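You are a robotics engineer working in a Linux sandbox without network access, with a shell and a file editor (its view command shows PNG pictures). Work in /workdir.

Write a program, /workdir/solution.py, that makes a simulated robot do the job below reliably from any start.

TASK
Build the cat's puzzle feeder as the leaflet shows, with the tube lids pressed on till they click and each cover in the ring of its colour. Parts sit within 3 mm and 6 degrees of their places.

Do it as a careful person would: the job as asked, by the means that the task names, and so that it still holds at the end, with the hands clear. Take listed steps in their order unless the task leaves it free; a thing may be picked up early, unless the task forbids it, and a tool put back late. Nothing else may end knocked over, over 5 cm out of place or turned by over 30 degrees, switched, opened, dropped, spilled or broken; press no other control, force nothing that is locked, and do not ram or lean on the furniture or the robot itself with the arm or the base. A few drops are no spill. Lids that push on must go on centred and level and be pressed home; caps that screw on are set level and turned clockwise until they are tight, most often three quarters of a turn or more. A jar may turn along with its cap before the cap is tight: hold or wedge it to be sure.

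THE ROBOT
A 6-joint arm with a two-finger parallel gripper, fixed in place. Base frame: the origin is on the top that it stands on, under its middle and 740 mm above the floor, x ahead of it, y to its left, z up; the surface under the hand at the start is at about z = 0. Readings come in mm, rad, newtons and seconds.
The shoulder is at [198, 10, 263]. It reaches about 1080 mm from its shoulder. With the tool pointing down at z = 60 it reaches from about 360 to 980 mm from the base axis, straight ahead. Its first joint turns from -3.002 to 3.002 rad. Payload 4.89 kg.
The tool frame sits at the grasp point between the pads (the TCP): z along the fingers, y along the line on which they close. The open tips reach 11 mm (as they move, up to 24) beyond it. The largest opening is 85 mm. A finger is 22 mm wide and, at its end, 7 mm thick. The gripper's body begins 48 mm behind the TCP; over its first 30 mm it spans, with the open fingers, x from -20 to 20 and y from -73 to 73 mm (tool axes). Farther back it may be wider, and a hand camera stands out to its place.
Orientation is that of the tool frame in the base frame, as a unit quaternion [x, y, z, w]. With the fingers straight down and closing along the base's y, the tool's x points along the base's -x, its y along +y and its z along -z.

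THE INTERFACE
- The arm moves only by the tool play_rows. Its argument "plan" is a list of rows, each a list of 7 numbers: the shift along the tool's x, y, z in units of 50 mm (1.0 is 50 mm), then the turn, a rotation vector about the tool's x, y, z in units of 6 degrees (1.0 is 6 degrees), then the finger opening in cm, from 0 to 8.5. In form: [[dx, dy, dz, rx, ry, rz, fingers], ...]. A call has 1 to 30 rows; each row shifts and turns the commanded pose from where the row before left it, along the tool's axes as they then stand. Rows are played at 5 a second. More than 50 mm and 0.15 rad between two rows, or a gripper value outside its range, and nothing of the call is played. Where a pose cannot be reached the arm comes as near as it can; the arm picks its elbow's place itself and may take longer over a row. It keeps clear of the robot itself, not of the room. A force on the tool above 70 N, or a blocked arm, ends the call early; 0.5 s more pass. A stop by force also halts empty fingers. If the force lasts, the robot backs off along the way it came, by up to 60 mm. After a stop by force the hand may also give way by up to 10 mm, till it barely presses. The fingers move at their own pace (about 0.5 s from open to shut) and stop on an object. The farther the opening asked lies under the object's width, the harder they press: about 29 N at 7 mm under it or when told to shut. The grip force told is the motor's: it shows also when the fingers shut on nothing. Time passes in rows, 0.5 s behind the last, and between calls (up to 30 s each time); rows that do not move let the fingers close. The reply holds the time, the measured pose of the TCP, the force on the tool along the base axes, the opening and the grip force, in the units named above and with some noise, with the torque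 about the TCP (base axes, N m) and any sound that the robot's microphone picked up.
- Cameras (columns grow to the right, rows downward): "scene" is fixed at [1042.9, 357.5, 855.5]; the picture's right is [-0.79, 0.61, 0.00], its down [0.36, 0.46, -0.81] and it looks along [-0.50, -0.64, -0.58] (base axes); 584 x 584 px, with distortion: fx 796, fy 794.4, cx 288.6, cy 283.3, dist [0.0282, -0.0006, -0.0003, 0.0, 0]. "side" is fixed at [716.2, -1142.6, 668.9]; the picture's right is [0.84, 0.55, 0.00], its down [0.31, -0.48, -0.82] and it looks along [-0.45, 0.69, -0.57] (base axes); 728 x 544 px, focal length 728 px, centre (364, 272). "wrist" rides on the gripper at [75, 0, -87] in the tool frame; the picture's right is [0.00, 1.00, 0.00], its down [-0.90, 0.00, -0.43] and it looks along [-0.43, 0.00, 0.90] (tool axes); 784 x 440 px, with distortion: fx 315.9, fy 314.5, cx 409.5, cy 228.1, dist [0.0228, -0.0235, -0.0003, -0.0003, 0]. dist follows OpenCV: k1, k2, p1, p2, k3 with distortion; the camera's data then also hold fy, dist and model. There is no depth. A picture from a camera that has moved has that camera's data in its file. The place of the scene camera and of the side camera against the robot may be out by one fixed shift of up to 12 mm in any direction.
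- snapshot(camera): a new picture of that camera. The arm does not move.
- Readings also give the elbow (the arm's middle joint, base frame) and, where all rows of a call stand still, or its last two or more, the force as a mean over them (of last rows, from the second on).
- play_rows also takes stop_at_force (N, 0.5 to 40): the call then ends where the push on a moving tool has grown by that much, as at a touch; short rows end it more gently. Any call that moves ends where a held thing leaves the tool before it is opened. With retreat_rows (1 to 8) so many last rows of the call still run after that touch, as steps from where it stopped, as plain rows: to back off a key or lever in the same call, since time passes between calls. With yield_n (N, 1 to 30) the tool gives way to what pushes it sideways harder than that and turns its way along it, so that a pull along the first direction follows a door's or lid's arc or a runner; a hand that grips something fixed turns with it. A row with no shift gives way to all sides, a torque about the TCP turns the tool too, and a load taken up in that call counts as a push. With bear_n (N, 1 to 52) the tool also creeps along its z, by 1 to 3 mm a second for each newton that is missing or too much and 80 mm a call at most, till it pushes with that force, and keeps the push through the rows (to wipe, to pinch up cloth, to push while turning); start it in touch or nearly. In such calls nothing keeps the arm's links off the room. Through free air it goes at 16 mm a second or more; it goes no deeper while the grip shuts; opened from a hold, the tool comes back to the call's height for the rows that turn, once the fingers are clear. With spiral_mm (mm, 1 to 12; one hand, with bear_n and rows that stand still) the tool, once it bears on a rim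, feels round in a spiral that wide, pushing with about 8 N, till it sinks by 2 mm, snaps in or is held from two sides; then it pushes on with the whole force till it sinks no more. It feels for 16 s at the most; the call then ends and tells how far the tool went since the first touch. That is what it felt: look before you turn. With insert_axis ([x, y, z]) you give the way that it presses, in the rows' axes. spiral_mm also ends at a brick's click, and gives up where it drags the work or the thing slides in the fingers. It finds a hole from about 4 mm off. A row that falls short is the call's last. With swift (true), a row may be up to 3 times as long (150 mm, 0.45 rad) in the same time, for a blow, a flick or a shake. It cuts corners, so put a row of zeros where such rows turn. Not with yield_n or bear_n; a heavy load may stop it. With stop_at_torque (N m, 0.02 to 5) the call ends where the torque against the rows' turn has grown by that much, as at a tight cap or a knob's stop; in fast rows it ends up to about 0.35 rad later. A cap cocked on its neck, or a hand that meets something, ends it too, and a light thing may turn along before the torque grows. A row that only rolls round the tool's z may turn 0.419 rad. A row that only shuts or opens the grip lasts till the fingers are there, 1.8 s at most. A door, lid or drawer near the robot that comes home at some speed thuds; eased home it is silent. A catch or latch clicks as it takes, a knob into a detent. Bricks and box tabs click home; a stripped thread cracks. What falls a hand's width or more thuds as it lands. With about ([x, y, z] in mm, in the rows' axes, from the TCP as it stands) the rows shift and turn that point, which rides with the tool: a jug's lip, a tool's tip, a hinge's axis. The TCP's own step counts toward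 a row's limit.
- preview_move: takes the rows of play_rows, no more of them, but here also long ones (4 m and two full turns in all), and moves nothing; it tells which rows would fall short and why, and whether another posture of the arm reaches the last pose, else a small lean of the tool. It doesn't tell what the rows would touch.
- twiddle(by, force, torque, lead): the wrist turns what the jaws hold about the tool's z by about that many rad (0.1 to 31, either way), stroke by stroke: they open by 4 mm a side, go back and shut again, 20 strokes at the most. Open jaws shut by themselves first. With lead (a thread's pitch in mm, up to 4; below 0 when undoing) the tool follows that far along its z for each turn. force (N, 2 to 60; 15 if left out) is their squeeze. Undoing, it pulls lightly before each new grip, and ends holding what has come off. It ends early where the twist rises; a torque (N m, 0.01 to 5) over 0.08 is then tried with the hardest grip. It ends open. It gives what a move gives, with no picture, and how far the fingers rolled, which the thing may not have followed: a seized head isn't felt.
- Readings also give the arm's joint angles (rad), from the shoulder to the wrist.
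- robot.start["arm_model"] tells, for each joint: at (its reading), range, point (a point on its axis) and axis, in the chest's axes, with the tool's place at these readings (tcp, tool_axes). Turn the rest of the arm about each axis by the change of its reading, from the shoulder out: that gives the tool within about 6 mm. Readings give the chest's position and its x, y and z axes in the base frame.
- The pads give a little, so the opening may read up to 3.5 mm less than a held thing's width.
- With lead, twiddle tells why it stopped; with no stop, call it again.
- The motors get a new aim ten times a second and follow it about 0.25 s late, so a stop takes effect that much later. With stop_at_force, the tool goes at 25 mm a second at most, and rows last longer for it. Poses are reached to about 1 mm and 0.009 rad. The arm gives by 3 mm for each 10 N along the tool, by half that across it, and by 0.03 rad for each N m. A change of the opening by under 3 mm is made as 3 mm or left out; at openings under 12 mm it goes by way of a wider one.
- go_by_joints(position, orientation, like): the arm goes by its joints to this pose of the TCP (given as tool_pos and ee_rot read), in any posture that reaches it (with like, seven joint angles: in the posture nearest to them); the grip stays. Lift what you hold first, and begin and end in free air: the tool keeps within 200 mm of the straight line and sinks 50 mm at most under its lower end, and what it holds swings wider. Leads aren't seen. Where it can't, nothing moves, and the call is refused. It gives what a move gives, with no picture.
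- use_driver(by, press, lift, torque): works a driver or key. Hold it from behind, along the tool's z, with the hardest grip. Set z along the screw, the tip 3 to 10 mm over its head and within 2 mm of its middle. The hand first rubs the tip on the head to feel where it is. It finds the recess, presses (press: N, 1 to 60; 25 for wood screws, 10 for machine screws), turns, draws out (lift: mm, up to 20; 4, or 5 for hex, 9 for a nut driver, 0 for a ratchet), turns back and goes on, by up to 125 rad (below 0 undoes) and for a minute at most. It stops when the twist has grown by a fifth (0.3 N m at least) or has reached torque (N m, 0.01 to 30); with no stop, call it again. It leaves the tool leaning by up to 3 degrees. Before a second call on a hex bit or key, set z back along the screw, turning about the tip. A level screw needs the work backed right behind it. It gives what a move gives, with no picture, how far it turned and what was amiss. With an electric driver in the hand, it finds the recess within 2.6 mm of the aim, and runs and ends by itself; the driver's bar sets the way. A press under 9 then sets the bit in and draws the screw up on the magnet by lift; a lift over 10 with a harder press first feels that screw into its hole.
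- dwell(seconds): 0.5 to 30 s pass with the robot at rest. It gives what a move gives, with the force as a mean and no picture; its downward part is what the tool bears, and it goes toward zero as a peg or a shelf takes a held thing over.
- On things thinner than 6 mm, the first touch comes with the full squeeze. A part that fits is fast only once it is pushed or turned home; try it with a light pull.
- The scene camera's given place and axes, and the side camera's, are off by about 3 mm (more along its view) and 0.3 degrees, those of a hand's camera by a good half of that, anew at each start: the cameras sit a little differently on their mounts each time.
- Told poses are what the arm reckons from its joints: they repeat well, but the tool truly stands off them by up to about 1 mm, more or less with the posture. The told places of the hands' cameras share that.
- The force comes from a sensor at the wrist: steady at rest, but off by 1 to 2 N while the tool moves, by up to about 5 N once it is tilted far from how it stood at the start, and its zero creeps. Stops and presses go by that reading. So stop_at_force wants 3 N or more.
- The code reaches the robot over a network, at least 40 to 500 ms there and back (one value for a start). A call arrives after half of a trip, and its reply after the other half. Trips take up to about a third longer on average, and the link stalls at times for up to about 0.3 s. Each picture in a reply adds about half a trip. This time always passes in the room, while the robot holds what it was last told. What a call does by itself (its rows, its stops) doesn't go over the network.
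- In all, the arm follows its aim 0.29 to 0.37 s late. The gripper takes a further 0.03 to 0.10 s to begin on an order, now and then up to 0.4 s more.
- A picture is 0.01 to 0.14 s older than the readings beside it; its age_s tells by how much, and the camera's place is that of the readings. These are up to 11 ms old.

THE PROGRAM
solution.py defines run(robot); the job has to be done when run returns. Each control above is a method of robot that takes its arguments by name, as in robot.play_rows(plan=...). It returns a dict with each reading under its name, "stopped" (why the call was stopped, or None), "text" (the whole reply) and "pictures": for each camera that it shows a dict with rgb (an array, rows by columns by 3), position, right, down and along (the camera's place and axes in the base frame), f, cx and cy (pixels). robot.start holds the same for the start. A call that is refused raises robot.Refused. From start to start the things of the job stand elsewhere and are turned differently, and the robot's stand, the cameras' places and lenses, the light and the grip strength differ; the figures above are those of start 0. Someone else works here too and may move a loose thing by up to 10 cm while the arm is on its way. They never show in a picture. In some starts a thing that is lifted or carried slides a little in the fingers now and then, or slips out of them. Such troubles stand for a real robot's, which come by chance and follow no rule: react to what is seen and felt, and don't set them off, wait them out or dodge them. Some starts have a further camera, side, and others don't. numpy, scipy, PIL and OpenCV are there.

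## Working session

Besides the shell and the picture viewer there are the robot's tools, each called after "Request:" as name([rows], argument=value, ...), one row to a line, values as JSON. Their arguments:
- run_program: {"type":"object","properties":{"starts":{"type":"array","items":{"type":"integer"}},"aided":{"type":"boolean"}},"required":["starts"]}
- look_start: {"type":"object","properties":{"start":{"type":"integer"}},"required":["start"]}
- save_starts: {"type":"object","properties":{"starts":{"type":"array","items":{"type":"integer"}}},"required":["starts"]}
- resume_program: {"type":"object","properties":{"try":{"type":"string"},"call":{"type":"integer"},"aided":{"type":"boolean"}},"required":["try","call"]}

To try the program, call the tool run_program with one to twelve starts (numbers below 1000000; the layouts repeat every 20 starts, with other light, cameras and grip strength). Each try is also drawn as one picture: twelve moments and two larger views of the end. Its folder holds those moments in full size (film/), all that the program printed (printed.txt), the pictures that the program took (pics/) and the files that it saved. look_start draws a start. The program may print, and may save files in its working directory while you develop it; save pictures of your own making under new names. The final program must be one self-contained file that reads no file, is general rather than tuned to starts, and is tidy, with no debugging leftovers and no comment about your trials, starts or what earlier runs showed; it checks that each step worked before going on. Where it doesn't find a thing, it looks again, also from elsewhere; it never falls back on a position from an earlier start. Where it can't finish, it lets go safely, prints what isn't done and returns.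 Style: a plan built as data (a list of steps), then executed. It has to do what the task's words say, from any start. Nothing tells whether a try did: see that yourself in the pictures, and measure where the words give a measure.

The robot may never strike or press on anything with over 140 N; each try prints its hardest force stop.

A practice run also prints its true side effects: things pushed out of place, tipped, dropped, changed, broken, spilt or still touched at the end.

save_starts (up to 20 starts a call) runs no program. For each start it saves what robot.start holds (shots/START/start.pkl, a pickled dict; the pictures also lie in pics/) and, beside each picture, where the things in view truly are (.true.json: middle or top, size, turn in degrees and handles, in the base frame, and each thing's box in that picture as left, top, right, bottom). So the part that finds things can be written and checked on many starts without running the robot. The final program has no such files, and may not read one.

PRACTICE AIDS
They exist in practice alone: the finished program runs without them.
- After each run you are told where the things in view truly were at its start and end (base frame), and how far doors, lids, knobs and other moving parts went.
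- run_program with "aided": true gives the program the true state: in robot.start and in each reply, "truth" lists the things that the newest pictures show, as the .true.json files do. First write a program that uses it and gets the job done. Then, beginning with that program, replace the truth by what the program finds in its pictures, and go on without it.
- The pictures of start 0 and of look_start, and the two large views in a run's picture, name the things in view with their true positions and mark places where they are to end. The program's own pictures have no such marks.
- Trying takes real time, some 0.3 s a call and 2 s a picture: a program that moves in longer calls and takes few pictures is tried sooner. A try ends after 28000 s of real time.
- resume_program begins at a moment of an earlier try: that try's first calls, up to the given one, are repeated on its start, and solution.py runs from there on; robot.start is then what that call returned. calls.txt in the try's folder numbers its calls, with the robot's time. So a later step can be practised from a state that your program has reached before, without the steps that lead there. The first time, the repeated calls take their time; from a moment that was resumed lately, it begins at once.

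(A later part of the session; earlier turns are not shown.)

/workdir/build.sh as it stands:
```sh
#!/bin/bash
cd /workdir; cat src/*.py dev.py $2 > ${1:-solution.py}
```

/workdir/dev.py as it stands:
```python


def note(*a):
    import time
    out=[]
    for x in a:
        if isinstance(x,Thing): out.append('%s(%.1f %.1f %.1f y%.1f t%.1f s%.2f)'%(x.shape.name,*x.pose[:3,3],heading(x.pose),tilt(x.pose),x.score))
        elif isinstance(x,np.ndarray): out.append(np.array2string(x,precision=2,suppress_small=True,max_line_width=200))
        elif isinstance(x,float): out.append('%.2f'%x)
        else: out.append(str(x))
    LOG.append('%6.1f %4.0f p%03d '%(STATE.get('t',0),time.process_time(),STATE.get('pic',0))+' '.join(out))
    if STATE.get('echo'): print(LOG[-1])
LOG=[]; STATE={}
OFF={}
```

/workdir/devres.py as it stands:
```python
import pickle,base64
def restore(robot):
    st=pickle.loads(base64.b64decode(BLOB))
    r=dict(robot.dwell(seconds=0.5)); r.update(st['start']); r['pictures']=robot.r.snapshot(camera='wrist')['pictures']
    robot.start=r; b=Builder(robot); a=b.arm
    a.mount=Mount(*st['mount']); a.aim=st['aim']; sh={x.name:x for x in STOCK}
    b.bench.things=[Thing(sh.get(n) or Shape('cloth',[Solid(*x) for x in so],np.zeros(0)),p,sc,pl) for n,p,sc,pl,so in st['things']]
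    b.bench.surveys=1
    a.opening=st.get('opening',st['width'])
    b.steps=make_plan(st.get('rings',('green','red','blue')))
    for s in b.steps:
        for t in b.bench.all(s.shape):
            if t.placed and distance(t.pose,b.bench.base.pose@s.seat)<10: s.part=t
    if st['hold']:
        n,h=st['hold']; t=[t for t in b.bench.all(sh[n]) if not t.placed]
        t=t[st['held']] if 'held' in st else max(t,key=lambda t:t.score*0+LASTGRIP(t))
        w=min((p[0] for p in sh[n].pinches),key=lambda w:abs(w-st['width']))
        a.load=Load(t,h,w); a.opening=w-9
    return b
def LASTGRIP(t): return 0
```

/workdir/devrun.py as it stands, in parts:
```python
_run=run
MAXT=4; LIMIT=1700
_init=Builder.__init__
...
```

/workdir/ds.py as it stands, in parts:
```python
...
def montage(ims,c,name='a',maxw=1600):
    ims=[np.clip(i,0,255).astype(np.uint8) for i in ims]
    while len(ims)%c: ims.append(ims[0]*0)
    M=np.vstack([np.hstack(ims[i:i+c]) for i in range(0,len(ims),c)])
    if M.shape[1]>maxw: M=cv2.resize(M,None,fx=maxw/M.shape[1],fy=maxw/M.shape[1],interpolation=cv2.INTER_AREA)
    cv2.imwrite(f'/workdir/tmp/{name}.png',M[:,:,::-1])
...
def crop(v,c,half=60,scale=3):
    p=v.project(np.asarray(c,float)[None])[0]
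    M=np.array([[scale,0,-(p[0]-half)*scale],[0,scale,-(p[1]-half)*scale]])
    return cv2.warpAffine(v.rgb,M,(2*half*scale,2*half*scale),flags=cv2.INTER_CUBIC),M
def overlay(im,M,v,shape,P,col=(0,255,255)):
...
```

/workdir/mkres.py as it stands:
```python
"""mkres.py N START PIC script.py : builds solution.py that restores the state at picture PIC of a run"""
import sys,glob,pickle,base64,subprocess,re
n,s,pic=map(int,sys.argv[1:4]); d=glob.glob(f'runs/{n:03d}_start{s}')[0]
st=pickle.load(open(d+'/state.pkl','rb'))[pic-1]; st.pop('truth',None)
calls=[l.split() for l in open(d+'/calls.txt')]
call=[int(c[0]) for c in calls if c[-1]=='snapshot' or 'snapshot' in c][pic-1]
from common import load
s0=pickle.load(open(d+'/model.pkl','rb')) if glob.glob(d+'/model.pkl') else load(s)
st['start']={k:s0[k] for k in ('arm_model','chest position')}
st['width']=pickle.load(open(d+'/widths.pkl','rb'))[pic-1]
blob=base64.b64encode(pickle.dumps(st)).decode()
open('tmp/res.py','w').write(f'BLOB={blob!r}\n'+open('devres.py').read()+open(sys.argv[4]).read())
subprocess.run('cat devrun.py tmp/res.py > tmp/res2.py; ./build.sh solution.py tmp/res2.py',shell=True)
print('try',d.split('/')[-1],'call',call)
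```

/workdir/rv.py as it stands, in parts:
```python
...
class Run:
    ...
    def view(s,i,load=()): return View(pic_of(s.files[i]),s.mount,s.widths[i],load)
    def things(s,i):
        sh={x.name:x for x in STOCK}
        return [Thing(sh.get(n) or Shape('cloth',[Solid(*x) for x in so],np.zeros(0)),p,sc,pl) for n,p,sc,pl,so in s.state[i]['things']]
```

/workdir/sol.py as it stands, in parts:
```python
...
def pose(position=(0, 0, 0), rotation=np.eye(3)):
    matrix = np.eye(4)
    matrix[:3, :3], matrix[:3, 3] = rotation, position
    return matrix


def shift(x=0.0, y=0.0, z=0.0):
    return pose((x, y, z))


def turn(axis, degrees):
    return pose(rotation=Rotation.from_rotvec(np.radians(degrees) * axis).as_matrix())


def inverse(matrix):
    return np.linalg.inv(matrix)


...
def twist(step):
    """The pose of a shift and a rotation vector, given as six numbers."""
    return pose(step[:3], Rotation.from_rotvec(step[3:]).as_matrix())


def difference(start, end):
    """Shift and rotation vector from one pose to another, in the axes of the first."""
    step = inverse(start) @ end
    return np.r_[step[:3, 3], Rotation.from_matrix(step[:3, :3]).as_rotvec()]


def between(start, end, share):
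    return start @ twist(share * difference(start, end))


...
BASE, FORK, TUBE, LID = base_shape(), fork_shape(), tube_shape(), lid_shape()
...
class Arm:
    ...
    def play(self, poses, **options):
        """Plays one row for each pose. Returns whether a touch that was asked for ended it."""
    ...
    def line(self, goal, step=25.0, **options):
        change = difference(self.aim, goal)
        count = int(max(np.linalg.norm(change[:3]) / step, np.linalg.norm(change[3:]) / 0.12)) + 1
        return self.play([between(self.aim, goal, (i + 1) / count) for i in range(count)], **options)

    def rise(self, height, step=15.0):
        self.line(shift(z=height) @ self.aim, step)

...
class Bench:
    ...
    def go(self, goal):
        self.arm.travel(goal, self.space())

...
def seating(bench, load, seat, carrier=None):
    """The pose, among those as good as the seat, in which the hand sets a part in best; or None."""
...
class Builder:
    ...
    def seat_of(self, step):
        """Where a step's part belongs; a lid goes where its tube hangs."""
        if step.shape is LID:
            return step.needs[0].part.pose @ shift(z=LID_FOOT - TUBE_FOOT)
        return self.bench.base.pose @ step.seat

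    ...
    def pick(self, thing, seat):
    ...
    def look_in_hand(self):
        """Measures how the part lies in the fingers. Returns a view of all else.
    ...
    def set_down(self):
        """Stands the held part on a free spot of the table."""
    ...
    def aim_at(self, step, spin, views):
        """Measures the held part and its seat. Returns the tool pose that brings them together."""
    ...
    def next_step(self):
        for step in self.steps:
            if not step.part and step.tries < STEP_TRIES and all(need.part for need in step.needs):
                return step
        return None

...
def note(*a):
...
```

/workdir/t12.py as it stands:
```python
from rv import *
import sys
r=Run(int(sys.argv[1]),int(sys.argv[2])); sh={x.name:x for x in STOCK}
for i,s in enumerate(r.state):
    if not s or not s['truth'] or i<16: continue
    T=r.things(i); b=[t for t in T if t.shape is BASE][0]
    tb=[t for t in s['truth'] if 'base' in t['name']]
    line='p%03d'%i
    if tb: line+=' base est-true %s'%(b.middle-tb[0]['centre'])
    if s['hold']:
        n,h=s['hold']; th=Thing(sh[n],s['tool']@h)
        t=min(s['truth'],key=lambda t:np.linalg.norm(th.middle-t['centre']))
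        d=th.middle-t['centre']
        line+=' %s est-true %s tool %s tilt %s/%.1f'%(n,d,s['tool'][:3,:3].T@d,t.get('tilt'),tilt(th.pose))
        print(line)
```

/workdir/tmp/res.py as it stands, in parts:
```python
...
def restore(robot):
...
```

```bash
cd /workdir; export OMP_NUM_THREADS=1 OPENBLAS_NUM_THREADS=1; cat > x3.py <<'E'
PATH=[(5,9,15),(5,2.8,15),(-1,2.8,15),(-1.5,1.2,13),(-1.5,0,9),(-1.5,-1.5,3),(-1.5,-3,0),(-1,-5,0),(0,-7,0),(0,-9,0)]
RING=[(0,0),(1.6,0),(-1.6,0),(0,1.6),(0,-1.6),(1.3,1.3),(-1.3,1.3),(1.3,-1.3),(-1.3,-1.3)]
TESTS=[(d,e) for d in (0,90) for e in RING]
def _run(robot):
    b=restore(robot); arm=b.arm; step=b.next_step()
    tube=step.needs[0].part; tube.pose[2,3]=54; fresh=True
    for way,e in TESTS:
        load=arm.load
        if fresh:
            seat=seating(b.bench,load,b.seat_of(step),True); spin=inverse(b.seat_of(step))@seat; views=[]
            b.bench.go(shift(z=50)@seat@inverse(load.hold))
            tool=b.aim_at(step,spin,views); arm.line(shift(z=24)@tool,5)
        tool=b.aim_at(step,spin,views)
        foot=tool@load.hold; rimf=pose(foot[:3,3]+10.5*Z)@turn(Z,90)
        hk=rimf@shift(*e)@turn(Z,way)
        def at(u,z,th): return hk@shift(u,0,z)@turn(Y,th)@turn(Z,-way)@inverse(rimf)@shift(z=10.5)@tool
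        P=[at(*p) for p in PATH]
        arm.line(shift(z=8)@P[0],6); arm.line(P[0],4)
        fix=shift(*(P[0]-arm.tool)[:2,3]); out=[]
        for a,c in zip(P,P[1:]):
            n=max(int(np.linalg.norm(difference(a,c)[:3])/1.3),int(np.linalg.norm(difference(a,c)[3:])/0.04),1)
            t=arm.play([fix@between(a,c,(i+1)/n) for i in range(n)],stop_at_force=3)
            tr=arm.reading['truth']
            def near(k): return min((x for x in tr if x['name']==k),key=lambda x:np.linalg.norm(np.array(x['centre'][:2])-foot[:2,3]))
            T,L=near('treat tube'),near('tube lid')
            out.append('%+d%+d/%d'%(T['centre'][1]+568,308-T['centre'][0],T['tilt']))
            if t: break
        d=(inverse(rimf)@arm.tool-inverse(rimf)@tool)[:3,3]
        note('TEST',way,e,'touch' if t else 'FREE',d,'lid %+d%+d/%d z%d'%(L['centre'][1]+568,308-L['centre'][0],L['tilt'],L['centre'][2]),' '.join(out))
        if arm.clicked: break
        arm.line(shift(z=14)@arm.aim,3); arm.line(shift(z=24)@tool,5)
        fresh=near('tube lid')['tilt']>1 and t or L['tilt']>1 and not t
        if fresh:
            arm.rise(30); b.set_down(); b.pick(load.thing,b.seat_of(step)); b.look_in_hand()
E
python3 mkres.py 14 0 68 x3.py; sed -i 's/^MAXT=4; LIMIT=1700/MAXT=4; LIMIT=2600/' devrun.py; python3 mkres.py 14 0 68 x3.py
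```

```text
try 014_start0 call 202
try 014_start0 call 202
```

Request:
resume_program(try="014_start0", call=202, aided=true)

```text
start 0: the program ran to its end; ended at 660 s after 136 calls; force stops 0; side effects: cat lid0 on the floor; picture: runs/016_start0/film.png
truly, at the start (base frame, mm): puzzle feeder base middle [348.0, -506.0, 12.0], turned 90.0 degrees; bamboo fork middle [214.0, -865.0, 58.0], turned -177.0 degrees; bamboo fork middle [305.0, -815.0, 64.0], turned 90.0 degrees; bamboo fork middle [305.0, -755.0, 64.0], turned 90.0 degrees; bamboo fork middle [476.0, -652.0, 58.0], turned -85.0 degrees; treat tube middle [308.0, -292.0, 45.0], turned 90.0 degrees; treat tube middle [308.0, -204.0, 45.0], turned 90.0 degrees; treat tube middle [308.0, -116.0, 45.0], turned 90.0 degrees; blue well cover middle [203.0, -622.0, 20.0], turned -134.0 degrees; red well cover middle [389.0, -700.0, 26.0], turned 90.0 degrees; green well cover middle [118.0, -774.0, 20.0], turned -55.0 degrees; tube lid middle [527.0, -248.0, 7.0], turned 96.0 degrees; tube lid middle [433.0, -183.0, 19.0], turned -166.0 degrees; tube lid middle [410.0, -66.0, 15.0], turned -100.0 degrees; puzzle feeder leaflet middle [43.0, -506.0, 133.0], turned 91.0 degrees; feeder tube board middle [346.0, -204.0, 6.0], turned 90.0 degrees
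truly, at the end (base frame, mm): puzzle feeder base middle [348.0, -506.0, 12.0], turned 90.0 degrees; bamboo fork middle [307.0, -413.0, 64.0], turned -90.0 degrees; bamboo fork middle [307.0, -475.0, 64.0], turned 90.0 degrees; bamboo fork middle [308.0, -601.0, 64.0], turned 90.0 degrees; bamboo fork middle [308.0, -537.0, 64.0], turned -89.0 degrees; treat tube middle [308.0, -572.0, 93.0], turned 91.0 degrees; treat tube middle [308.0, -507.0, 93.0], turned 90.0 degrees; treat tube middle [308.0, -445.0, 93.0], turned 91.0 degrees; blue well cover middle [203.0, -622.0, 20.0], turned -134.0 degrees; red well cover middle [389.0, -700.0, 26.0], turned 90.0 degrees; green well cover middle [118.0, -774.0, 20.0], turned -55.0 degrees; tube lid middle [763.0, -458.0, -173.0], turned -5.0 degrees; tube lid middle [433.0, -183.0, 19.0], turned -166.0 degrees; tube lid middle [410.0, -66.0, 15.0], turned -100.0 degrees; feeder fork board middle [345.0, -785.0, 6.0], turned 90.0 degrees; feeder tube board middle [346.0, -204.0, 6.0], turned 90.0 degrees
CRASH _of(step)); b.look_in_hand()
                  ~~~~~~~~~~^^
  File "solution.py", line 1529, in set_down
    bench.go(shift(z=40) @ place @ inverse(load.hold))
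    ~~~~~~~~^^^^^^^^^^^^^^^^^^^^^^^^^^^^^^^^^^^^^^^^^^
  File "solution.py", line 1115, in go
    self.arm.travel(goal, self.space())
    ~~~~~~~~~~~~~~~^^^^^^^^^^^^^^^^^^^^
  File "solution.py", line 1052, in travel
    self.play(poses + [goal])
    ~~~~~~~~~^^^^^^^^^^^^^^^^
  File "solution.py", line 1016, in play
    raise Trouble(f"the {thing.shape.name} slipped out", self.tool[:3, 3], thing)
<run_path>.Trouble: the lid slipped out
```

```bash
cd /workdir; grep "TEST\|CRASH\|TROUBLE\|STOPP\|Error" runs/016_start0/log.txt | cut -c1-220
```

```text
 480.0    1 p002 TEST 0 (0, 0) FREE [0.02 0.58 0.86] lid -1+1/0 z130 +0+1/0 -2+1/1 -3+1/1 -3+1/1 -2+0/0 -2+0/0 -2+0/0 -2+0/0 -1+0/0
 499.2    2 p003 TEST 0 (1.6, 0) FREE [1.75 0.07 0.74] lid +0+0/0 z130 -1+0/0 -1+0/0 -1+0/0 -1+0/0 -1-1/2 -1-1/0 -1-1/0 +0+0/1 +0+0/0
 518.2    2 p004 TEST 0 (-1.6, 0) FREE [-2.17 -0.43  1.02] lid -4+0/0 z130 +0+0/0 -4+0/0 -5+0/1 -5+0/1 -5+0/1 -5+0/1 -5+0/1 -5+0/1 -5+0/1
 537.5    3 p005 TEST 0 (0, 1.6) FREE [-0.15  1.6   0.92] lid -4+1/0 z130 -4+0/0 -5-1/2 -6+0/2 -6+0/1 -6+0/1 -6+0/1 -5+0/1 -5+0/2 -4+0/1
 556.7    3 p006 TEST 0 (0, -1.6) touch [-0.92 -2.23  1.42] lid -5-2/0 z130 -4+0/1 -7+0/1 -6+0/3 -6+0/4 -6+1/4 -6+0/3 -6+0/4 -5+0/3 -5-2/1
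 575.9    4 p007 TEST 0 (1.3, 1.3) FREE [1.28 0.69 1.22] lid -4+0/1 z130 -5+0/1 -5+0/1 -6-1/2 -6-1/2 -6-1/1 -5-1/2 -5-1/2 -5+0/1 -4+0/1
 595.0    4 p008 TEST 0 (-1.3, 1.3) FREE [-0.2   1.24  1.42] lid -5+1/2 z130 -4+0/1 -7+0/0 -6+1/1 -6+1/1 -6+0/1 -6+0/1 -6+0/0 -6+0/1 -6+0/1
 652.3    7 p014 TEST 0 (1.3, -1.3) touch [-0.8  -1.57  7.52] lid -7-2/5 z137 -6+0/1 -6+0/1 -6+0/1 -6+0/1 -5+0/1 -4-3/5 -4-3/5
 660.2    7 p014 STOPPED stopped in row 12: the held thing left the tool; the commanded pose is now the measured one [ 541.5 -583.4  145.6]
 660.2    7 p014 CRASH Traceback (most recent call last):
```

```bash
cd /workdir; tail -32 runs/016_start0/log.txt | cut -c1-200 | head -22; python3 - <<'E'
import pickle
c=pickle.load(open('runs/016_start0/calls.pkl','rb'))
for n,k,aim,o in c[-8:]: print(n,len(k.get('plan',[])),o['time_s'],o['tool_pos'],o['grip_width'],o['finger_force'],o['ft_force'],o['stopped'],o.get('heard'))
E
grep -h "slipped\|left the tool\|HEARD" runs/01[0-4]_*/log.txt | cut -c1-170; grep -c "slipped" runs/01[0-4]_*/log.txt
```

```text
 621.0    6 p011 grip lid(540.6 -581.9 -1.2 y44.7 t0.0 s0.80) lean 0.00 rel 0.00 hold [ 0.   -0.   25.69]
 629.2    6 p011 closed 43.50 [ 0.48 -0.74  0.36]
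 631.2    6 p012 in hand 0.52 0.62 SLID change [ 0.7  -0.46 -0.  ] [-4.04  2.37  0.06] apart [-0.11 -0.11  0.  ] [-4.01  2.35  0.07]
 635.8    6 p013 in hand 0.58 0.58  change [-0.15 -0.03 -0.  ] [-0.01  0.01  0.01] apart [0.01 0.06 0.13] [ 0.05 -0.1  -0.02]
 635.8    6 p013 measure tube(307.9 -572.9 54.0 y-90.7 t0.0 s0.53) tube(307.5 -573.9 54.0 y-90.5 t0.0 s0.41) 1
 638.7    6 p014 in hand 0.58 0.58  change [ 0.01 -0.01 -0.  ] [-0.01  0.    0.01] apart [0.01 0.02 0.07] [-0.06 -0.13 -0.  ]
 638.7    7 p014 measure tube(307.5 -573.9 54.0 y-90.5 t0.0 s0.41) tube(307.3 -573.8 54.0 y-88.7 t0.0 s0.44) 2
 652.3    7 p014 TEST 0 (1.3, -1.3) touch [-0.8  -1.57  7.52] lid -7-2/5 z137 -6+0/1 -6+0/1 -6+0/1 -6+0/1 -5+0/1 -4-3/5 -4-3/5
 657.0    7 p014 stage at [ 540. -580.    0.] 0.00
 660.2    7 p014 HEARD thud
 660.2    7 p014 STOPPED stopped in row 12: the held thing left the tool; the commanded pose is now the measured one [ 541.5 -583.4  145.6]
 660.2    7 p014 CRASH Traceback (most recent call last):
  File "solution.py", line 1809, in run
    try: _run(spy)
         ~~~~^^^^^
  File "solution.py", line 1869, in _run
    arm.rise(30); b.set_down(); b.pick(load.thing,b.seat_of(step)); b.look_in_hand()
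                  ~~~~~~~~~~^^
  File "solution.py", line 1529, in set_down
    bench.go(shift(z=40) @ place @ inverse(load.hold))
    ~~~~~~~~^^^^^^^^^^^^^^^^^^^^^^^^^^^^^^^^^^^^^^^^^^
  File "solution.py", line 1115, in go
play_rows 1 648.5 [309.9, -572.6, 157.1] 43.5 28.6 [-0.2, -0.2, 0.7] None None
play_rows 2 649.8 [309.6, -574.4, 156.6] 43.5 29.2 [-0.4, -0.2, -0.2] None None
play_rows 1 651.0 [309.5, -576.4, 154.8] 43.5 28.6 [-0.4, 0.8, 0.5] None None
play_rows 1 652.3 [309.5, -576.7, 154.8] 43.5 28.1 [-0.4, 0.5, 1.0] stopped in row 1: the force on the tool changed by as much as was asked; the commanded pose now lies on the row's line, as far along as the tool got None
play_rows 5 654.3 [309.4, -576.5, 168.9] 43.5 27.7 [0.1, -0.3, 0.0] None None
play_rows 1 655.4 [306.6, -575.2, 171.3] 43.5 28.6 [-0.7, -0.4, 0.2] None None
play_rows 3 657.0 [306.8, -575.3, 201.1] 43.5 27.9 [-0.5, 0.3, -0.4] None None
play_rows 16 660.2 [541.5, -583.4, 145.6] 32.7 0.1 [-0.3, -0.6, 0.0] stopped in row 12: the held thing left the tool; the commanded pose is now the measured one thud
 604.0   68 p072 STOPPED stopped in row 3: the held thing left the tool; the commanded pose is now the measured one [ 307.3 -574.   191.5]
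 604.0   68 p072 TROUBLE stopped in row 3: the held thing left the tool; the commanded pose is now the measured one
 747.8   73 p084 STOPPED stopped in row 1: the held thing left the tool; the commanded pose is now the measured one [ 303.1 -449.5  156.1]
 747.8   73 p084 TROUBLE stopped in row 1: the held thing left the tool; the commanded pose is now the measured one
 773.4   75 p087 STOPPED stopped in row 4: the held thing left the tool; the commanded pose is now the measured one [ 147.7 -777.2  154.9]
 773.4   75 p087 TROUBLE the part slipped out of the fingers
 561.7   72 p076 STOPPED stopped in row 3: the held thing left the tool; the commanded pose is now the measured one [ 306.7 -506.2  195.3]
 684.9   77 p090 STOPPED stopped in row 1: the held thing left the tool; the commanded pose is now the measured one [ 306.  -508.4  159. ]
 705.2   77 p090 STOPPED stopped in row 4: the held thing left the tool; the commanded pose is now the measured one [ 307.2 -507.9  190.6]
 911.8   84 p111 STOPPED stopped in row 1: the held thing left the tool; the commanded pose is now the measured one [ 313.7 -447.8  147.2]
 914.2   84 p111 STOPPED stopped in row 3: the held thing left the tool; the commanded pose is now the measured one [ 315.8 -445.   169.4]
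 648.1   78 p093 STOPPED stopped in row 1: the held thing left the tool; the commanded pose is now the measured one [ 323.  -608.4  142.1]
 651.2   78 p093 STOPPED stopped in row 1: the held thing left the tool; the commanded pose is now the measured one [ 327.1 -611.2  139.2]
 655.2   78 p093 STOPPED stopped in row 1: the held thing left the tool; the commanded pose is now the measured one [ 325.4 -611.9  137.1]
 662.6   78 p093 STOPPED stopped in row 4: the held thing left the tool; the commanded pose is now the measured one [ 326.7 -611.6  174.2]
 604.5   82 p082 STOPPED stopped in row 1: the held thing left the tool; the commanded pose is now the measured one [ 281.3 -662.3  134.1]
 609.7   82 p082 STOPPED stopped in row 4: the held thing left the tool; the commanded pose is now the measured one [ 282.4 -663.1  185.7]
 590.0   77 p088 STOPPED stopped in row 3: the held thing left the tool; the commanded pose is now the measured one [ 285.4 -618.   166.3]
 760.3   84 p109 STOPPED stopped in row 1: the held thing left the tool; the commanded pose is now the measured one [ 287.6 -554.5  157.5]
 778.5   84 p109 STOPPED stopped in row 3: the held thing left the tool; the commanded pose is now the measured one [ 284.3 -554.5  172.6]
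 497.4   74 p081 STOPPED stopped in row 1: the held thing left the tool; the commanded pose is now the measured one [ 309.2 -511.7  144.4]
 499.6   74 p081 STOPPED stopped in row 1: the held thing left the tool; the commanded pose is now the measured one [ 308.7 -512.3  142.3]
 502.0   74 p081 STOPPED stopped in row 1: the held thing left the tool; the commanded pose is now the measured one [ 306.9 -512.5  141. ]
 505.1   74 p081 STOPPED stopped in row 1: the held thing left the tool; the commanded pose is now the measured one [ 306.4 -512.7  139.9]
 515.1   74 p081 STOPPED stopped in row 4: the held thing left the tool; the commanded pose is now the measured one [ 306.9 -512.1  185.6]
runs/010_start0/log.txt:0
runs/010_start1/log.txt:0
runs/010_start2/log.txt:0
runs/011_start0/log.txt:0
runs/012_start0/log.txt:1
runs/012_start1/log.txt:0
runs/014_start0/log.txt:0
runs/014_start1/log.txt:0
runs/014_start2/log.txt:0
runs/014_start3/log.txt:0
runs/014_start4/log.txt:0
runs/014_start5/log.txt:0
```

```bash
cd /workdir; export OMP_NUM_THREADS=1 OPENBLAS_NUM_THREADS=1
for s in 1 3 4; do echo == $s; grep -n "TROUBLE" runs/014_start$s/log.txt | cut -c1-150; done; for s in 1 3 4; do echo == $s; L=$(grep -n "fork . does not go in" runs/014_start$s/log.txt | head -1 | cut -d: -f1); sed -n "$((L-34)),$((L))p" runs/014_start$s/log.txt | grep -v "measure fork\|confirms" | cut -c1-175 | sed 's/apart.*//' ; done
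```

```text
== 1
47: 184.7   53 p027 TROUBLE fork 1 does not go in
104: 380.8   63 p057 TROUBLE the base has moved
218: 681.9   79 p098 TROUBLE lid 1 is not in its seat
230: 730.4   91 p104 TROUBLE the tube is not where it was seen
== 3
55: 252.0  103 p035 TROUBLE fork 2 does not go in
166: 631.2  177 p094 TROUBLE no tube within reach
178: 701.8  204 p103 TROUBLE no tube within reach
190: 768.5  210 p112 TROUBLE no tube within reach
== 4
68: 225.3   56 p036 TROUBLE fork 2 does not go in
222: 607.5   78 p093 TROUBLE lid 1 does not sit right
309: 796.4   85 p114 TROUBLE lid 2 does not sit right
400:1022.3   96 p145 TROUBLE green cover does not go in
== 1
 115.6   50 p017 measure red cover(391.1 -749.5 6.4 y0.2 t0.6 s0.81) red cover(390.7 -749.8 5.9 y0.2 t0.0 s0.72) 2
 115.6   50 p017 measure blue cover(391.8 -833.8 7.3 y-0.4 t0.8 s0.63) blue cover(390.8 -834.8 5.7 y-0.4 t0.0 s0.66) 2
 115.6   51 p017 grip fork(306.8 -805.2 6.2 y90.4 t0.0 s0.75) lean 0.01 rel 0.00 hold [  0.    -0.   111.94]
 123.6   51 p017 closed 16.00 [ 0.31 -0.75  0.61]
 125.6   51 p018 in hand 0.62 0.63  change [-2.04 -0.3   0.01] [-0.15 -0.02 -0.02] 
 130.1   51 p019 in hand 0.64 0.65  change [-0.06 -0.05  0.  ] [-0.01 -0.01 -0.12] 
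 130.1   51 p019 measure base(371.4 -552.6 0.0 y85.4 t0.1 s0.88) base(371.1 -552.5 0.0 y85.5 t0.1 s0.76) 1
 137.6   51 p020 in hand 0.60 0.60  change [ 0.07 -0.03  0.  ] [-0.02 -0.01 -0.  ] 
 137.6   51 p020 measure base(371.1 -552.5 0.0 y85.5 t0.1 s0.76) base(370.9 -552.6 -0.0 y85.5 t0.1 s0.79) 2
 141.5   51 p020 lower [-0.08  0.18 18.08] False [0.2 0.2 0.8]
 142.9   51 p021 in hand 0.61 0.63  change [-0.13  0.   -0.  ] [ 0.01 -0.01  0.04] 
 142.9   52 p021 measure base(370.9 -552.6 -0.0 y85.5 t0.1 s0.79) base(370.9 -552.6 -0.0 y85.5 t0.1 s0.77) 2
 146.9   52 p021 lower [ 0.23 -0.24 17.98] False [0.4 0.4 1.2]
 148.5   52 p022 in hand 0.61 0.61  change [0.1 0.  0. ] [-0.01 -0.01  0.07] 
 148.5   52 p022 measure base(370.9 -552.6 -0.0 y85.5 t0.1 s0.77) base(371.1 -552.5 -0.0 y85.5 t0.1 s0.79) 2
 152.6   52 p022 lower [ 0.19 -0.3  18.18] False [0.6 0.2 0.5]
 153.9   52 p023 in hand 0.59 0.61  change [-0.07 -0.02  0.  ] [-0.01 -0.01 -0.06] 
 153.9   52 p023 measure base(371.1 -552.5 -0.0 y85.5 t0.1 s0.79) base(371.1 -552.5 -0.0 y85.5 t0.1 s0.78) 2
 157.9   52 p023 lower [ 0.13  0.01 18.08] False [ 0.4 -0.2  0.8]
 159.2   52 p024 in hand 0.59 0.60  change [-0.09 -0.01 -0.  ] [ 0.02 -0.01 -0.06] 
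 159.2   53 p024 measure base(371.1 -552.5 -0.0 y85.5 t0.1 s0.78) base(370.9 -552.5 -0.0 y85.5 t0.1 s0.77) 2
 163.2   53 p024 lower [-0.13 -0.44 18.08] False [0.2 0.1 0.7]
 164.8   53 p025 in hand 0.61 0.62  change [0.07 0.01 0.  ] [ 0.01  0.   -0.05] 
 164.8   53 p025 measure base(370.9 -552.5 -0.0 y85.5 t0.1 s0.77) base(371.0 -552.5 -0.0 y85.5 t0.1 s0.78) 2
 168.8   53 p025 lower [ 0.43 -0.05 18.08] False [0.1 0.2 0.9]
 170.2   53 p026 in hand 0.62 0.63  change [ 0.15 -0.03  0.  ] [-0.06 -0.01  0.06] 
 170.2   53 p026 measure base(371.0 -552.5 -0.0 y85.5 t0.1 s0.78) base(371.0 -552.6 -0.0 y85.5 t0.1 s0.79) 2
 174.6   53 p026 lower [ 0.05 -0.17 15.88] False [0.  0.7 0.6]
 176.1   53 p027 in hand 0.64 0.64  change [-0.01 -0.    0.  ] [-0.03 -0.01  0.14] 
 176.1   53 p027 measure base(371.0 -552.6 -0.0 y85.5 t0.1 s0.79) base(370.9 -552.7 -0.0 y85.5 t0.1 s0.79) 2
 180.2   53 p027 lower [-0.14 -0.57 17.99] False [ 0.6 -0.2  0.9]
 184.7   53 p027 TROUBLE fork 1 does not go in
== 3
 109.3   73 p018 measure tube(305.2 -215.2 6.4 y-91.3 t2.2 s0.51) tube(306.5 -213.8 6.7 y-90.0 t0.0 s0.51) 6
 109.3   74 p018 measure tube(305.4 -302.8 6.5 y-90.3 t2.0 s0.47) tube(306.7 -301.4 6.9 y-89.6 t0.0 s0.47) 6
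 109.3   97 p018 found tube
 169.6   98 p024 measure base(334.8 -497.6 -0.1 y94.4 t0.0 s0.85) base(334.9 -497.8 -0.1 y94.3 t0.0 s0.86) 6
 169.6   98 p024 mount [-0.06 -1.4  -1.47] [-0.34  0.18 -0.1 ] 6
 169.6   98 p024 STEP fork 1 1
 182.3   99 p026 measure red cover(388.8 -699.0 5.9 y0.5 t0.0 s0.84) red cover(388.2 -699.0 5.9 y0.5 t0.0 s0.74) 2
 182.3  100 p026 grip fork(304.4 -754.2 6.1 y89.9 t0.0 s0.75) lean 0.00 rel 0.00 hold [  0.    -0.   111.94]
 189.8  100 p026 closed 16.00 [-0.18 -0.78  0.62]
 191.6  100 p027 in hand 0.66 0.67  change [1.54 0.84 0.  ] [-0.04  0.03 -0.31] 
 195.9  100 p028 in hand 0.68 0.68  change [-0.15  0.04  0.  ] [0.05 0.02 0.1 ] 
 195.9  100 p028 measure base(334.9 -497.9 0.0 y94.5 t0.1 s0.86) base(334.7 -498.0 0.0 y94.5 t0.1 s0.76) 1
 203.1  100 p029 in hand 0.63 0.63  change [-0.01 -0.04 -0.  ] [-0.01  0.   -0.01] 
 203.1  100 p029 measure base(334.7 -498.0 0.0 y94.5 t0.1 s0.76) base(334.8 -498.1 -0.0 y94.5 t0.1 s0.79) 2
 209.1  100 p029 lower [ 0.41 -0.18  0.38] False [ 1.5 -1.3  1.2]
 217.1  101 p031 measure base(334.8 -498.1 -0.0 y94.5 t0.1 s0.79) base(334.8 -498.0 -0.0 y94.5 t0.1 s0.79) 2
 217.1  101 p031 in seat fork 1 [ 0.31  0.02 -0.02] 0.01 -0.03
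 217.1  101 p031 STEP fork 2 1
 228.1  102 p033 measure lid(473.3 -439.5 -0.8 y-0.0 t0.0 s0.85) lid(473.2 -440.0 -0.2 y0.0 t0.0 s0.80) 2
 228.1  102 p033 grip fork(487.9 -555.6 -0.4 y94.2 t0.0 s0.74) lean 0.00 rel 0.00 hold [  0.    -0.   111.94]
 235.4  102 p033 closed 16.00 [ 0.12 -1.15 -0.05]
 237.3  102 p034 in hand 0.49 0.54 SLID change [ 5.    0.54 -3.98] [-1.14  0.01 -0.9 ] 
 241.7  102 p035 in hand 0.32 0.47 SLID change [2.76 0.03 5.74] [-1.64 -0.03 -0.02] 
 241.7  102 p035 measure base(334.8 -498.0 -0.0 y94.5 t0.1 s0.79) base(334.7 -497.8 -0.0 y94.5 t0.1 s0.77) 1
 252.0  103 p035 TROUBLE fork 2 does not go in
== 4
 151.5   51 p024 STEP fork 2 1
 161.9   52 p026 measure red cover(403.3 -746.8 6.2 y-0.3 t0.3 s0.84) red cover(402.6 -746.6 6.0 y-0.3 t0.0 s0.77) 2
 161.9   53 p026 grip fork(318.9 -802.3 5.9 y90.6 t0.0 s0.74) lean 0.00 rel 0.00 hold [  0.    -0.   111.94]
 169.2   53 p026 closed 16.00 [ 0.3  -0.62  0.41]
 171.0   53 p027 in hand 0.70 0.70  change [-0.13 -0.55 -0.  ] [-0.02 -0.03  0.41] 
 175.5   53 p028 in hand 0.71 0.71  change [-0.29 -0.   -0.  ] [ 0.12 -0.02  0.15] 
 175.5   53 p028 measure base(325.1 -552.7 -0.0 y92.7 t0.1 s0.84) base(325.3 -552.4 -0.1 y92.6 t0.1 s0.79) 1
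 182.5   53 p029 in hand 0.69 0.69  change [ 0.11 -0.04  0.  ] [-0.01 -0.02 -0.02] 
 182.5   54 p029 measure base(325.3 -552.4 -0.1 y92.6 t0.1 s0.79) base(325.3 -552.5 -0.1 y92.6 t0.1 s0.84) 2
 185.8   54 p029 lower [-0.43 -0.15 17.72] False [0.3 0.4 0.2]
 187.3   54 p030 in hand 0.70 0.70  change [ 0.04 -0.11  0.  ] [-0.04 -0.03  0.12] 
 187.3   54 p030 measure base(325.3 -552.5 -0.1 y92.6 t0.1 s0.84) base(325.3 -552.6 -0.1 y92.7 t0.1 s0.83) 2
 190.8   54 p030 lower [-0.35 -0.43 18.02] False [-0.2  0.2  1.2]
 192.3   54 p031 in hand 0.70 0.71  change [-0.12 -0.01 -0.  ] [ 0.03 -0.03  0.06] 
 192.3   54 p031 measure base(325.3 -552.6 -0.1 y92.7 t0.1 s0.83) base(325.3 -552.6 -0.1 y92.7 t0.1 s0.83) 2
 195.8   54 p031 lower [ 0.01 -0.54 18.03] False [0.1 0.6 1. ]
 197.2   54 p032 in hand 0.70 0.70  change [-0.05 -0.04 -0.  ] [ 0.01 -0.03 -0.06] 
 197.2   54 p032 measure base(325.3 -552.6 -0.1 y92.7 t0.1 s0.83) base(325.4 -552.7 -0.1 y92.7 t0.1 s0.83) 2
 200.8   54 p032 lower [-0.04 -0.33 18.04] False [0.  0.4 1.5]
 202.0   55 p033 in hand 0.72 0.72  change [-0.03 -0.03 -0.  ] [ 0.01 -0.02 -0.05] 
 202.0   55 p033 measure base(325.4 -552.7 -0.1 y92.7 t0.1 s0.83) base(325.3 -552.8 -0.1 y92.7 t0.1 s0.84) 2
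 205.9   55 p033 lower [-0.17  0.18 15.25] False [ 0.1  0.5 -0.3]
 207.3   55 p034 in hand 0.71 0.71  change [-0.02 -0.07 -0.  ] [ 0.01 -0.03 -0.  ] 
 207.3   55 p034 measure base(325.3 -552.8 -0.1 y92.7 t0.1 s0.84) base(325.2 -552.7 -0.1 y92.7 t0.1 s0.84) 2
 210.9   55 p034 lower [-0.4  -0.43 18.16] False [0.  0.2 1.2]
 212.2   55 p035 in hand 0.72 0.72  change [-0.2  -0.01 -0.  ] [ 0.06 -0.02  0.03] 
 212.2   55 p035 measure base(325.2 -552.7 -0.1 y92.7 t0.1 s0.84) base(325.1 -552.7 -0.1 y92.7 t0.1 s0.84) 2
 215.9   55 p035 lower [ 0.39  0.41 16.47] False [-0.3  0.1 -0.2]
 217.3   56 p036 in hand 0.70 0.70  change [-0.08 -0.05 -0.  ] [-0.03 -0.03 -0.01] 
 217.3   56 p036 measure base(325.1 -552.7 -0.1 y92.7 t0.1 s0.84) base(325.1 -552.6 -0.1 y92.7 t0.1 s0.83) 2
 221.0   56 p036 lower [-0.21  0.05 16.27] False [-0.6  0.8  1.3]
 225.3   56 p036 TROUBLE fork 2 does not go in
```

```bash
cd /workdir; export OMP_NUM_THREADS=1 OPENBLAS_NUM_THREADS=1; ./build.sh sol.py; cat > t16.py <<'E'
from rv import *
import sys
for st in range(6):
    c=pickle.load(open(f'runs/014_start{st}/calls.pkl','rb')); E=[]
    for n,k,aim,o in c:
        if n!='play_rows' or o['stopped'] or k.get('stop_at_force'): continue
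        for r in k['plan']: aim=aim@twist(np.r_[np.array(r[:3])*50,np.radians(np.array(r[3:6])*6)])
        tool=pose(o['tool_pos'],Rotation.from_quat(o['ee_rot']).as_matrix())
        if abs(o['ft_force'][2])<2 and o['grip_width']<20: E.append(np.r_[difference(aim,tool)[:3],np.degrees(difference(aim,tool)[3:]),difference(aim@shift(z=112),tool@shift(z=112))[:2]])
    E=np.array(E); print(st,len(E),'rms',np.sqrt((E**2).mean(0)),'max',abs(E).max(0))
print(o['ee_rot'])
r=Run(14,1); ims=[]
for r,idx in ((Run(14,1),(20,21,25,26)),(Run(14,4),(29,30,33,36))):
  for i in idx:
    v=r.view(i); s=r.state[i]; T=r.things(i); b=[t for t in T if t.shape is BASE][0]
    P=v.tool@s['hold'][1]
    im,M=crop(v,P[:3,3]-5*Z,half=40,scale=5); 
    im=overlay(im,M,v,FORK,P); im=overlay(im,M,v,BASE,b.pose,(255,0,255)); ims.append(im)
montage(ims,4)
E
python3 t16.py; python3 t12.py 14 1 | head -9;  python3 t12.py 14 4 | sed -n 4,13p
```

```text
0 20 rms [0.72 0.59 0.85 0.11 0.16 0.11 0.81 0.58] max [1.48 1.12 1.78 0.23 0.38 0.31 1.59 1.03]
1 57 rms [0.91 0.97 0.77 0.16 0.19 0.15 1.13 1.14] max [1.99 2.95 2.24 0.47 0.44 0.31 2.01 2.78]
2 32 rms [0.85 0.41 0.46 0.17 0.18 0.14 1.1  0.47] max [1.49 0.91 1.33 0.27 0.28 0.34 1.66 0.92]
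3 44 rms [0.74 1.21 0.96 0.2  0.15 0.2  0.75 1.35] max [2.39 2.75 2.36 0.37 0.48 0.37 2.67 2.89]
4 85 rms [0.84 1.1  0.59 0.16 0.17 0.18 0.82 1.1 ] max [2.46 1.96 1.4  0.32 0.52 0.59 1.63 2.12]
5 44 rms [1.26 0.45 0.56 0.13 0.15 0.19 1.28 0.51] max [2.32 1.07 1.83 0.34 0.24 0.41 2.46 1.13]
[0.686, 0.728, -0.001, -0.002]
p018 base est-true [1.34 0.42 0.01] fork est-true [1.8  0.49 0.27] tool [ 1.8  -0.48 -0.26] tilt 0/0.0
p019 base est-true [1.34 0.42 0.01] fork est-true [-1.06  0.89 -0.35] tool [-1.13 -0.8   0.34] tilt 0/0.2
p020 base est-true [1.1  0.52 0.  ] fork est-true [-0.93  0.53 -0.35] tool [-0.97 -0.46  0.35] tilt 0/0.2
p021 base est-true [ 0.85  0.34 -0.01] fork est-true [-0.58  0.64 -0.05] tool [-0.63 -0.59  0.05] tilt 0/0.2
p022 base est-true [ 0.92  0.43 -0.01] fork est-true [-0.31  0.24  0.65] tool [-0.32 -0.21 -0.65] tilt 0/0.2
p023 base est-true [ 1.13  0.49 -0.01] fork est-true [-1.02  0.41  0.15] tool [-1.05 -0.33 -0.15] tilt 0/0.2
p024 base est-true [ 1.07  0.47 -0.01] fork est-true [-0.3   0.72 -0.55] tool [-0.36 -0.7   0.55] tilt 0/0.2
p025 base est-true [ 0.85  0.51 -0.01] fork est-true [-0.78  0.73  0.75] tool [-0.83 -0.67 -0.75] tilt 0/0.2
p026 base est-true [ 0.95  0.45 -0.01] fork est-true [-0.1   0.52  0.65] tool [-0.14 -0.51 -0.65] tilt 0/0.2
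p021 base est-true [ 0.02 -0.59 -0.04] fork est-true [ 0.12  0.77 -0.28] tool [ 0.15 -0.76  0.28] tilt 0/0.4
p022 base est-true [-0.08 -0.65 -0.05] fork est-true [-0.38  0.95 -0.18] tool [-0.34 -0.96  0.18] tilt 0/0.4
p027 base est-true [ 0.06 -0.67 -0.05] fork est-true [-0.11 -0.09  0.47] tool [-0.11  0.08 -0.47] tilt 0/0.0
p028 base est-true [ 0.06 -0.67 -0.05] fork est-true [-0.18  1.12  0.27] tool [-0.14 -1.12 -0.27] tilt 0/0.1
p029 base est-true [ 0.28 -0.41 -0.05] fork est-true [-0.55  0.49 -0.33] tool [-0.54 -0.51  0.33] tilt 0/0.2
p030 base est-true [ 0.28 -0.53 -0.06] fork est-true [-0.03  0.3  -0.43] tool [-0.02 -0.3   0.43] tilt 0/0.3
p031 base est-true [ 0.26 -0.64 -0.06] fork est-true [0.06 0.48 0.17] tool [ 0.08 -0.47 -0.17] tilt 0/0.3
p032 base est-true [ 0.24 -0.6  -0.07] fork est-true [-0.62  1.06 -0.13] tool [-0.58 -1.08  0.13] tilt 0/0.3
p033 base est-true [ 0.33 -0.66 -0.08] fork est-true [ 0.24  0.27 -0.73] tool [ 0.25 -0.26  0.73] tilt 0/0.2
p034 base est-true [ 0.32 -0.76 -0.09] fork est-true [-0.38  0.88 -0.43] tool [-0.35 -0.9   0.43] tilt 0/0.2
```

View /workdir/tmp/a.png

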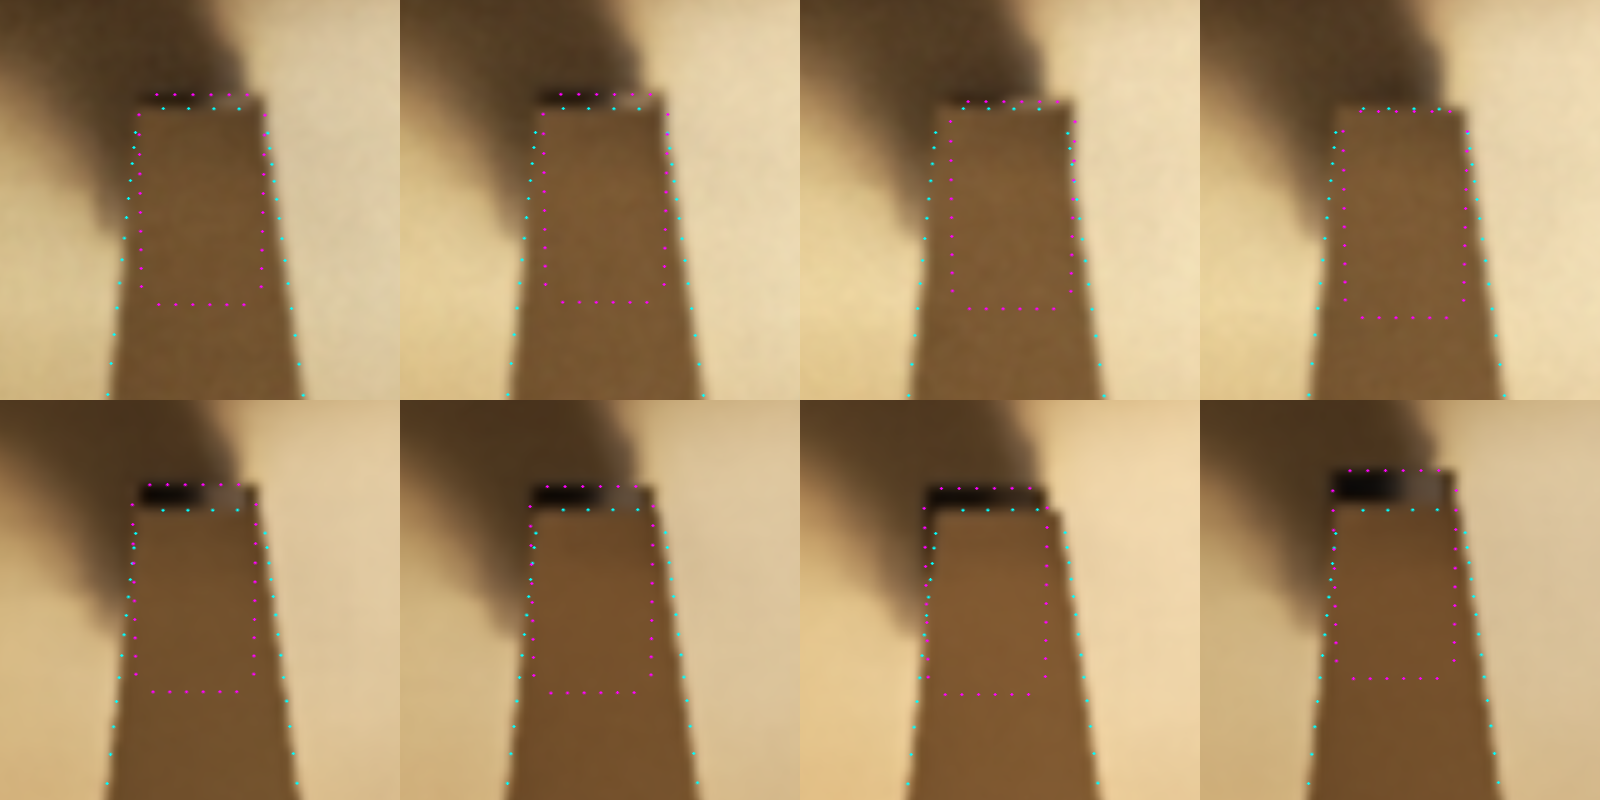

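```bash
cd /workdir; export OMP_NUM_THREADS=1 OPENBLAS_NUM_THREADS=1; sed -n 372,400p runs/014_start4/log.txt | grep "lower\|in hand\|push" | cut -c1-130; cat > x4.py <<'E'
def _run(robot):
    b=restore(robot); arm=b.arm; step=b.next_step(); load=arm.load; entry=step.shape.entry
    seat=seating(b.bench,load,b.seat_of(step)); spin=inverse(b.seat_of(step))@seat; views=[]
    tool=b.aim_at(step,spin,views); tool=b.aim_at(step,spin,views)
    hold=load.hold.copy(); foot=tool@hold; rng=np.random.default_rng(0); R=[]
    def off(): return (inverse(foot)@arm.tool@hold)[:3,3]
    def sink(line,depth,**o):
        start=shift(*(line@hold-arm.tool@hold)[:2,3])@arm.aim
        return arm.play([shift(z=-d)@start for d in np.linspace(0,depth,max(int(depth/1.5),1)+1)[1:]],**o)
    for i in range(130):
        e=rng.uniform(-2.2,2.2,2); line=shift(*(foot[:2,:2]@e))@tool
        arm.line(shift(z=entry+4)@line,8)
        t=sink(line,11,stop_at_force=4); o1=off(); o2=None; f=None
        if t and o1[2]<entry-0.6:
            for k in range(4):
                arm.play([shift(z=-1.3)@arm.aim]*2); f=np.r_[arm.reading['ft_force'],arm.reading['ft_torque']]
                if f[2]>8: break
            o2=off()
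        R.append((e,t,o1,o2,f)); note('HOP',e,t,o1,o2,f)
        arm.line(shift(z=entry+4)@line,5)
        if i%10==9:
            arm.line(shift(z=entry+12)@tool,5); b.look_in_hand(); note('DRIFT',(inverse(hold)@load.hold)[:3,3],np.degrees(difference(hold,load.hold)[3:]))
    pickle.dump(R,open('hops.pkl','wb'))
E
python3 mkres.py 14 4 29 x4.py
```

```text
 964.4   93 p136 in hand 0.41 0.42  change [-2.72 -0.77  0.  ] [0.   0.02 0.05] apart [-0.69 -1.42 -1.38] [0.01 0.12 0.27]
 973.1   93 p137 in hand 0.39 0.41  change [-0.15  0.22  0.  ] [-0.03 -0.01 -0.05] apart [-0.95 -1.33 -1.31] [-0.33  0.42  0.28]
 980.1   93 p138 in hand 0.35 0.35  change [ 0.24 -0.36  0.  ] [0.02 0.03 0.09] apart [-0.7  -1.65 -1.25] [-0.29  0.27  0.47]
 983.4   93 p138 lower [ 0.57 -0.46  7.78] False [0.1 0.6 1.7]
 984.7   93 p139 in hand 0.33 0.35  change [-0.32  0.34  0.  ] [0.   0.04 0.1 ] apart [-0.77 -1.94 -1.22] [-1.36  0.14 -0.12]
 988.2   94 p139 lower [-0.43  0.22  6.2 ] False [0.1 1.3 1.5]
 989.7   94 p140 in hand 0.33 0.33  change [-0.06 -0.    0.  ] [0.02 0.06 0.15] apart [-0.7  -1.8  -1.23] [-1.17  0.02 -0.07]
 993.2   94 p140 lower [-0.35 -0.86  7.41] False [0.5 0.6 1.4]
 994.5   94 p141 in hand 0.30 0.32  change [-0.47  0.18  0.  ] [0.01 0.03 0.08] apart [-1.22 -2.28 -1.02] [-2.53  0.77  0.08]
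 998.1   94 p141 lower [-0.1  -0.13  7.19] False [-0.2  1.   1.8]
 999.4   94 p142 in hand 0.29 0.34  change [-0.07  0.23  0.  ] [-0.03 -0.02 -0.06] apart [-1.21 -2.34 -0.94] [-2.76  0.6  -0.75]
1002.8   95 p142 lower [ 0.64 -0.06  6.91] False [0.4 1.  2.1]
1004.3   95 p143 in hand 0.32 0.35  change [-0.12 -0.19  0.  ] [-0.02 -0.   -0.02] apart [-1.13 -2.42 -0.84] [-3.    0.89 -0.7 ]
1008.0   95 p143 lower [0.03 0.42 5.45] False [0.7 0.9 1.1]
1009.4   95 p144 in hand 0.30 0.31  change [-0.09 -0.27  0.  ] [-0.    0.02  0.06] apart [-0.91 -2.46 -0.84] [-2.69  0.83 -0.54]
1013.0   95 p144 lower [-0.57  0.36  6.88] False [0.2 0.7 1.4]
1014.4   95 p145 in hand 0.30 0.31  change [-0.29  0.23  0.  ] [0.   0.02 0.05] apart [-1.26 -2.42 -0.75] [-3.14  1.22 -0.46]
1017.8   96 p145 lower [ 0.32 -0.34  7.09] False [0.2 0.9 1.3]
try 014_start4 call 77
```

Request:
resume_program(try="014_start4", call=77, aided=true)

```text
start 4: the program ran to its end; ended at 1078 s after 659 calls; force stops 0; side effects: cat fork2 is still touched; picture: runs/017_start4/film.png
truly, at the start (base frame, mm): puzzle feeder base middle [325.0, -552.0, 12.0], turned 93.0 degrees; bamboo fork middle [145.0, -826.0, 58.0], turned 147.0 degrees; bamboo fork middle [319.0, -862.0, 64.0], turned 90.0 degrees; bamboo fork middle [319.0, -802.0, 64.0], turned 90.0 degrees; bamboo fork middle [227.0, -728.0, 58.0], turned -138.0 degrees; treat tube middle [307.0, -353.0, 45.0], turned 90.0 degrees; treat tube middle [307.0, -265.0, 45.0], turned 90.0 degrees; treat tube middle [192.0, -332.0, 39.0], turned -121.0 degrees; blue well cover middle [222.0, -853.0, 20.0], turned 105.0 degrees; red well cover middle [403.0, -746.0, 26.0], turned 90.0 degrees; green well cover middle [177.0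, -990.0, 20.0], turned 109.0 degrees; tube lid middle [414.0, -224.0, 19.0], turned -60.0 degrees; tube lid middle [540.0, -268.0, 7.0], turned 57.0 degrees; tube lid middle [296.0, -195.0, 19.0], turned 17.0 degrees; feeder tube board middle [345.0, -265.0, 6.0], turned 90.0 degrees; teal t-shirt middle [293.0, 29.0, 34.0], its own corners (two of the hem, then the upper outer ends) [[293.0, 98.0, 2.0], [293.0, 41.0, 1.0], [199.0, 0.0, 1.0], [375.0, 88.0, 5.0]], the middle of its top edge [288.0, -62.0, 2.0], 21% lying open
truly, at the end (base frame, mm): puzzle feeder base middle [325.0, -554.0, 12.0], turned 93.0 degrees; bamboo fork middle [145.0, -826.0, 58.0], turned 147.0 degrees; bamboo fork middle [319.0, -862.0, 64.0], turned 90.0 degrees; bamboo fork middle [289.0, -585.0, 96.0], turned 92.0 degrees; bamboo fork middle [289.0, -648.0, 64.0], turned -88.0 degrees; treat tube middle [307.0, -353.0, 45.0], turned 90.0 degrees; treat tube middle [307.0, -265.0, 45.0], turned 90.0 degrees; treat tube middle [192.0, -332.0, 39.0], turned -121.0 degrees; blue well cover middle [222.0, -853.0, 20.0], turned 105.0 degrees; red well cover middle [403.0, -746.0, 26.0], turned 90.0 degrees; green well cover middle [177.0, -990.0, 20.0], turned 109.0 degrees; tube lid middle [414.0, -224.0, 19.0], turned -60.0 degrees; tube lid middle [540.0, -268.0, 7.0], turned 57.0 degrees; tube lid middle [296.0, -195.0, 19.0], turned 17.0 degrees; puzzle feeder leaflet middle [45.0, -562.0, 133.0], turned 90.0 degrees; feeder fork board middle [359.0, -832.0, 6.0], turned 90.0 degrees
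```

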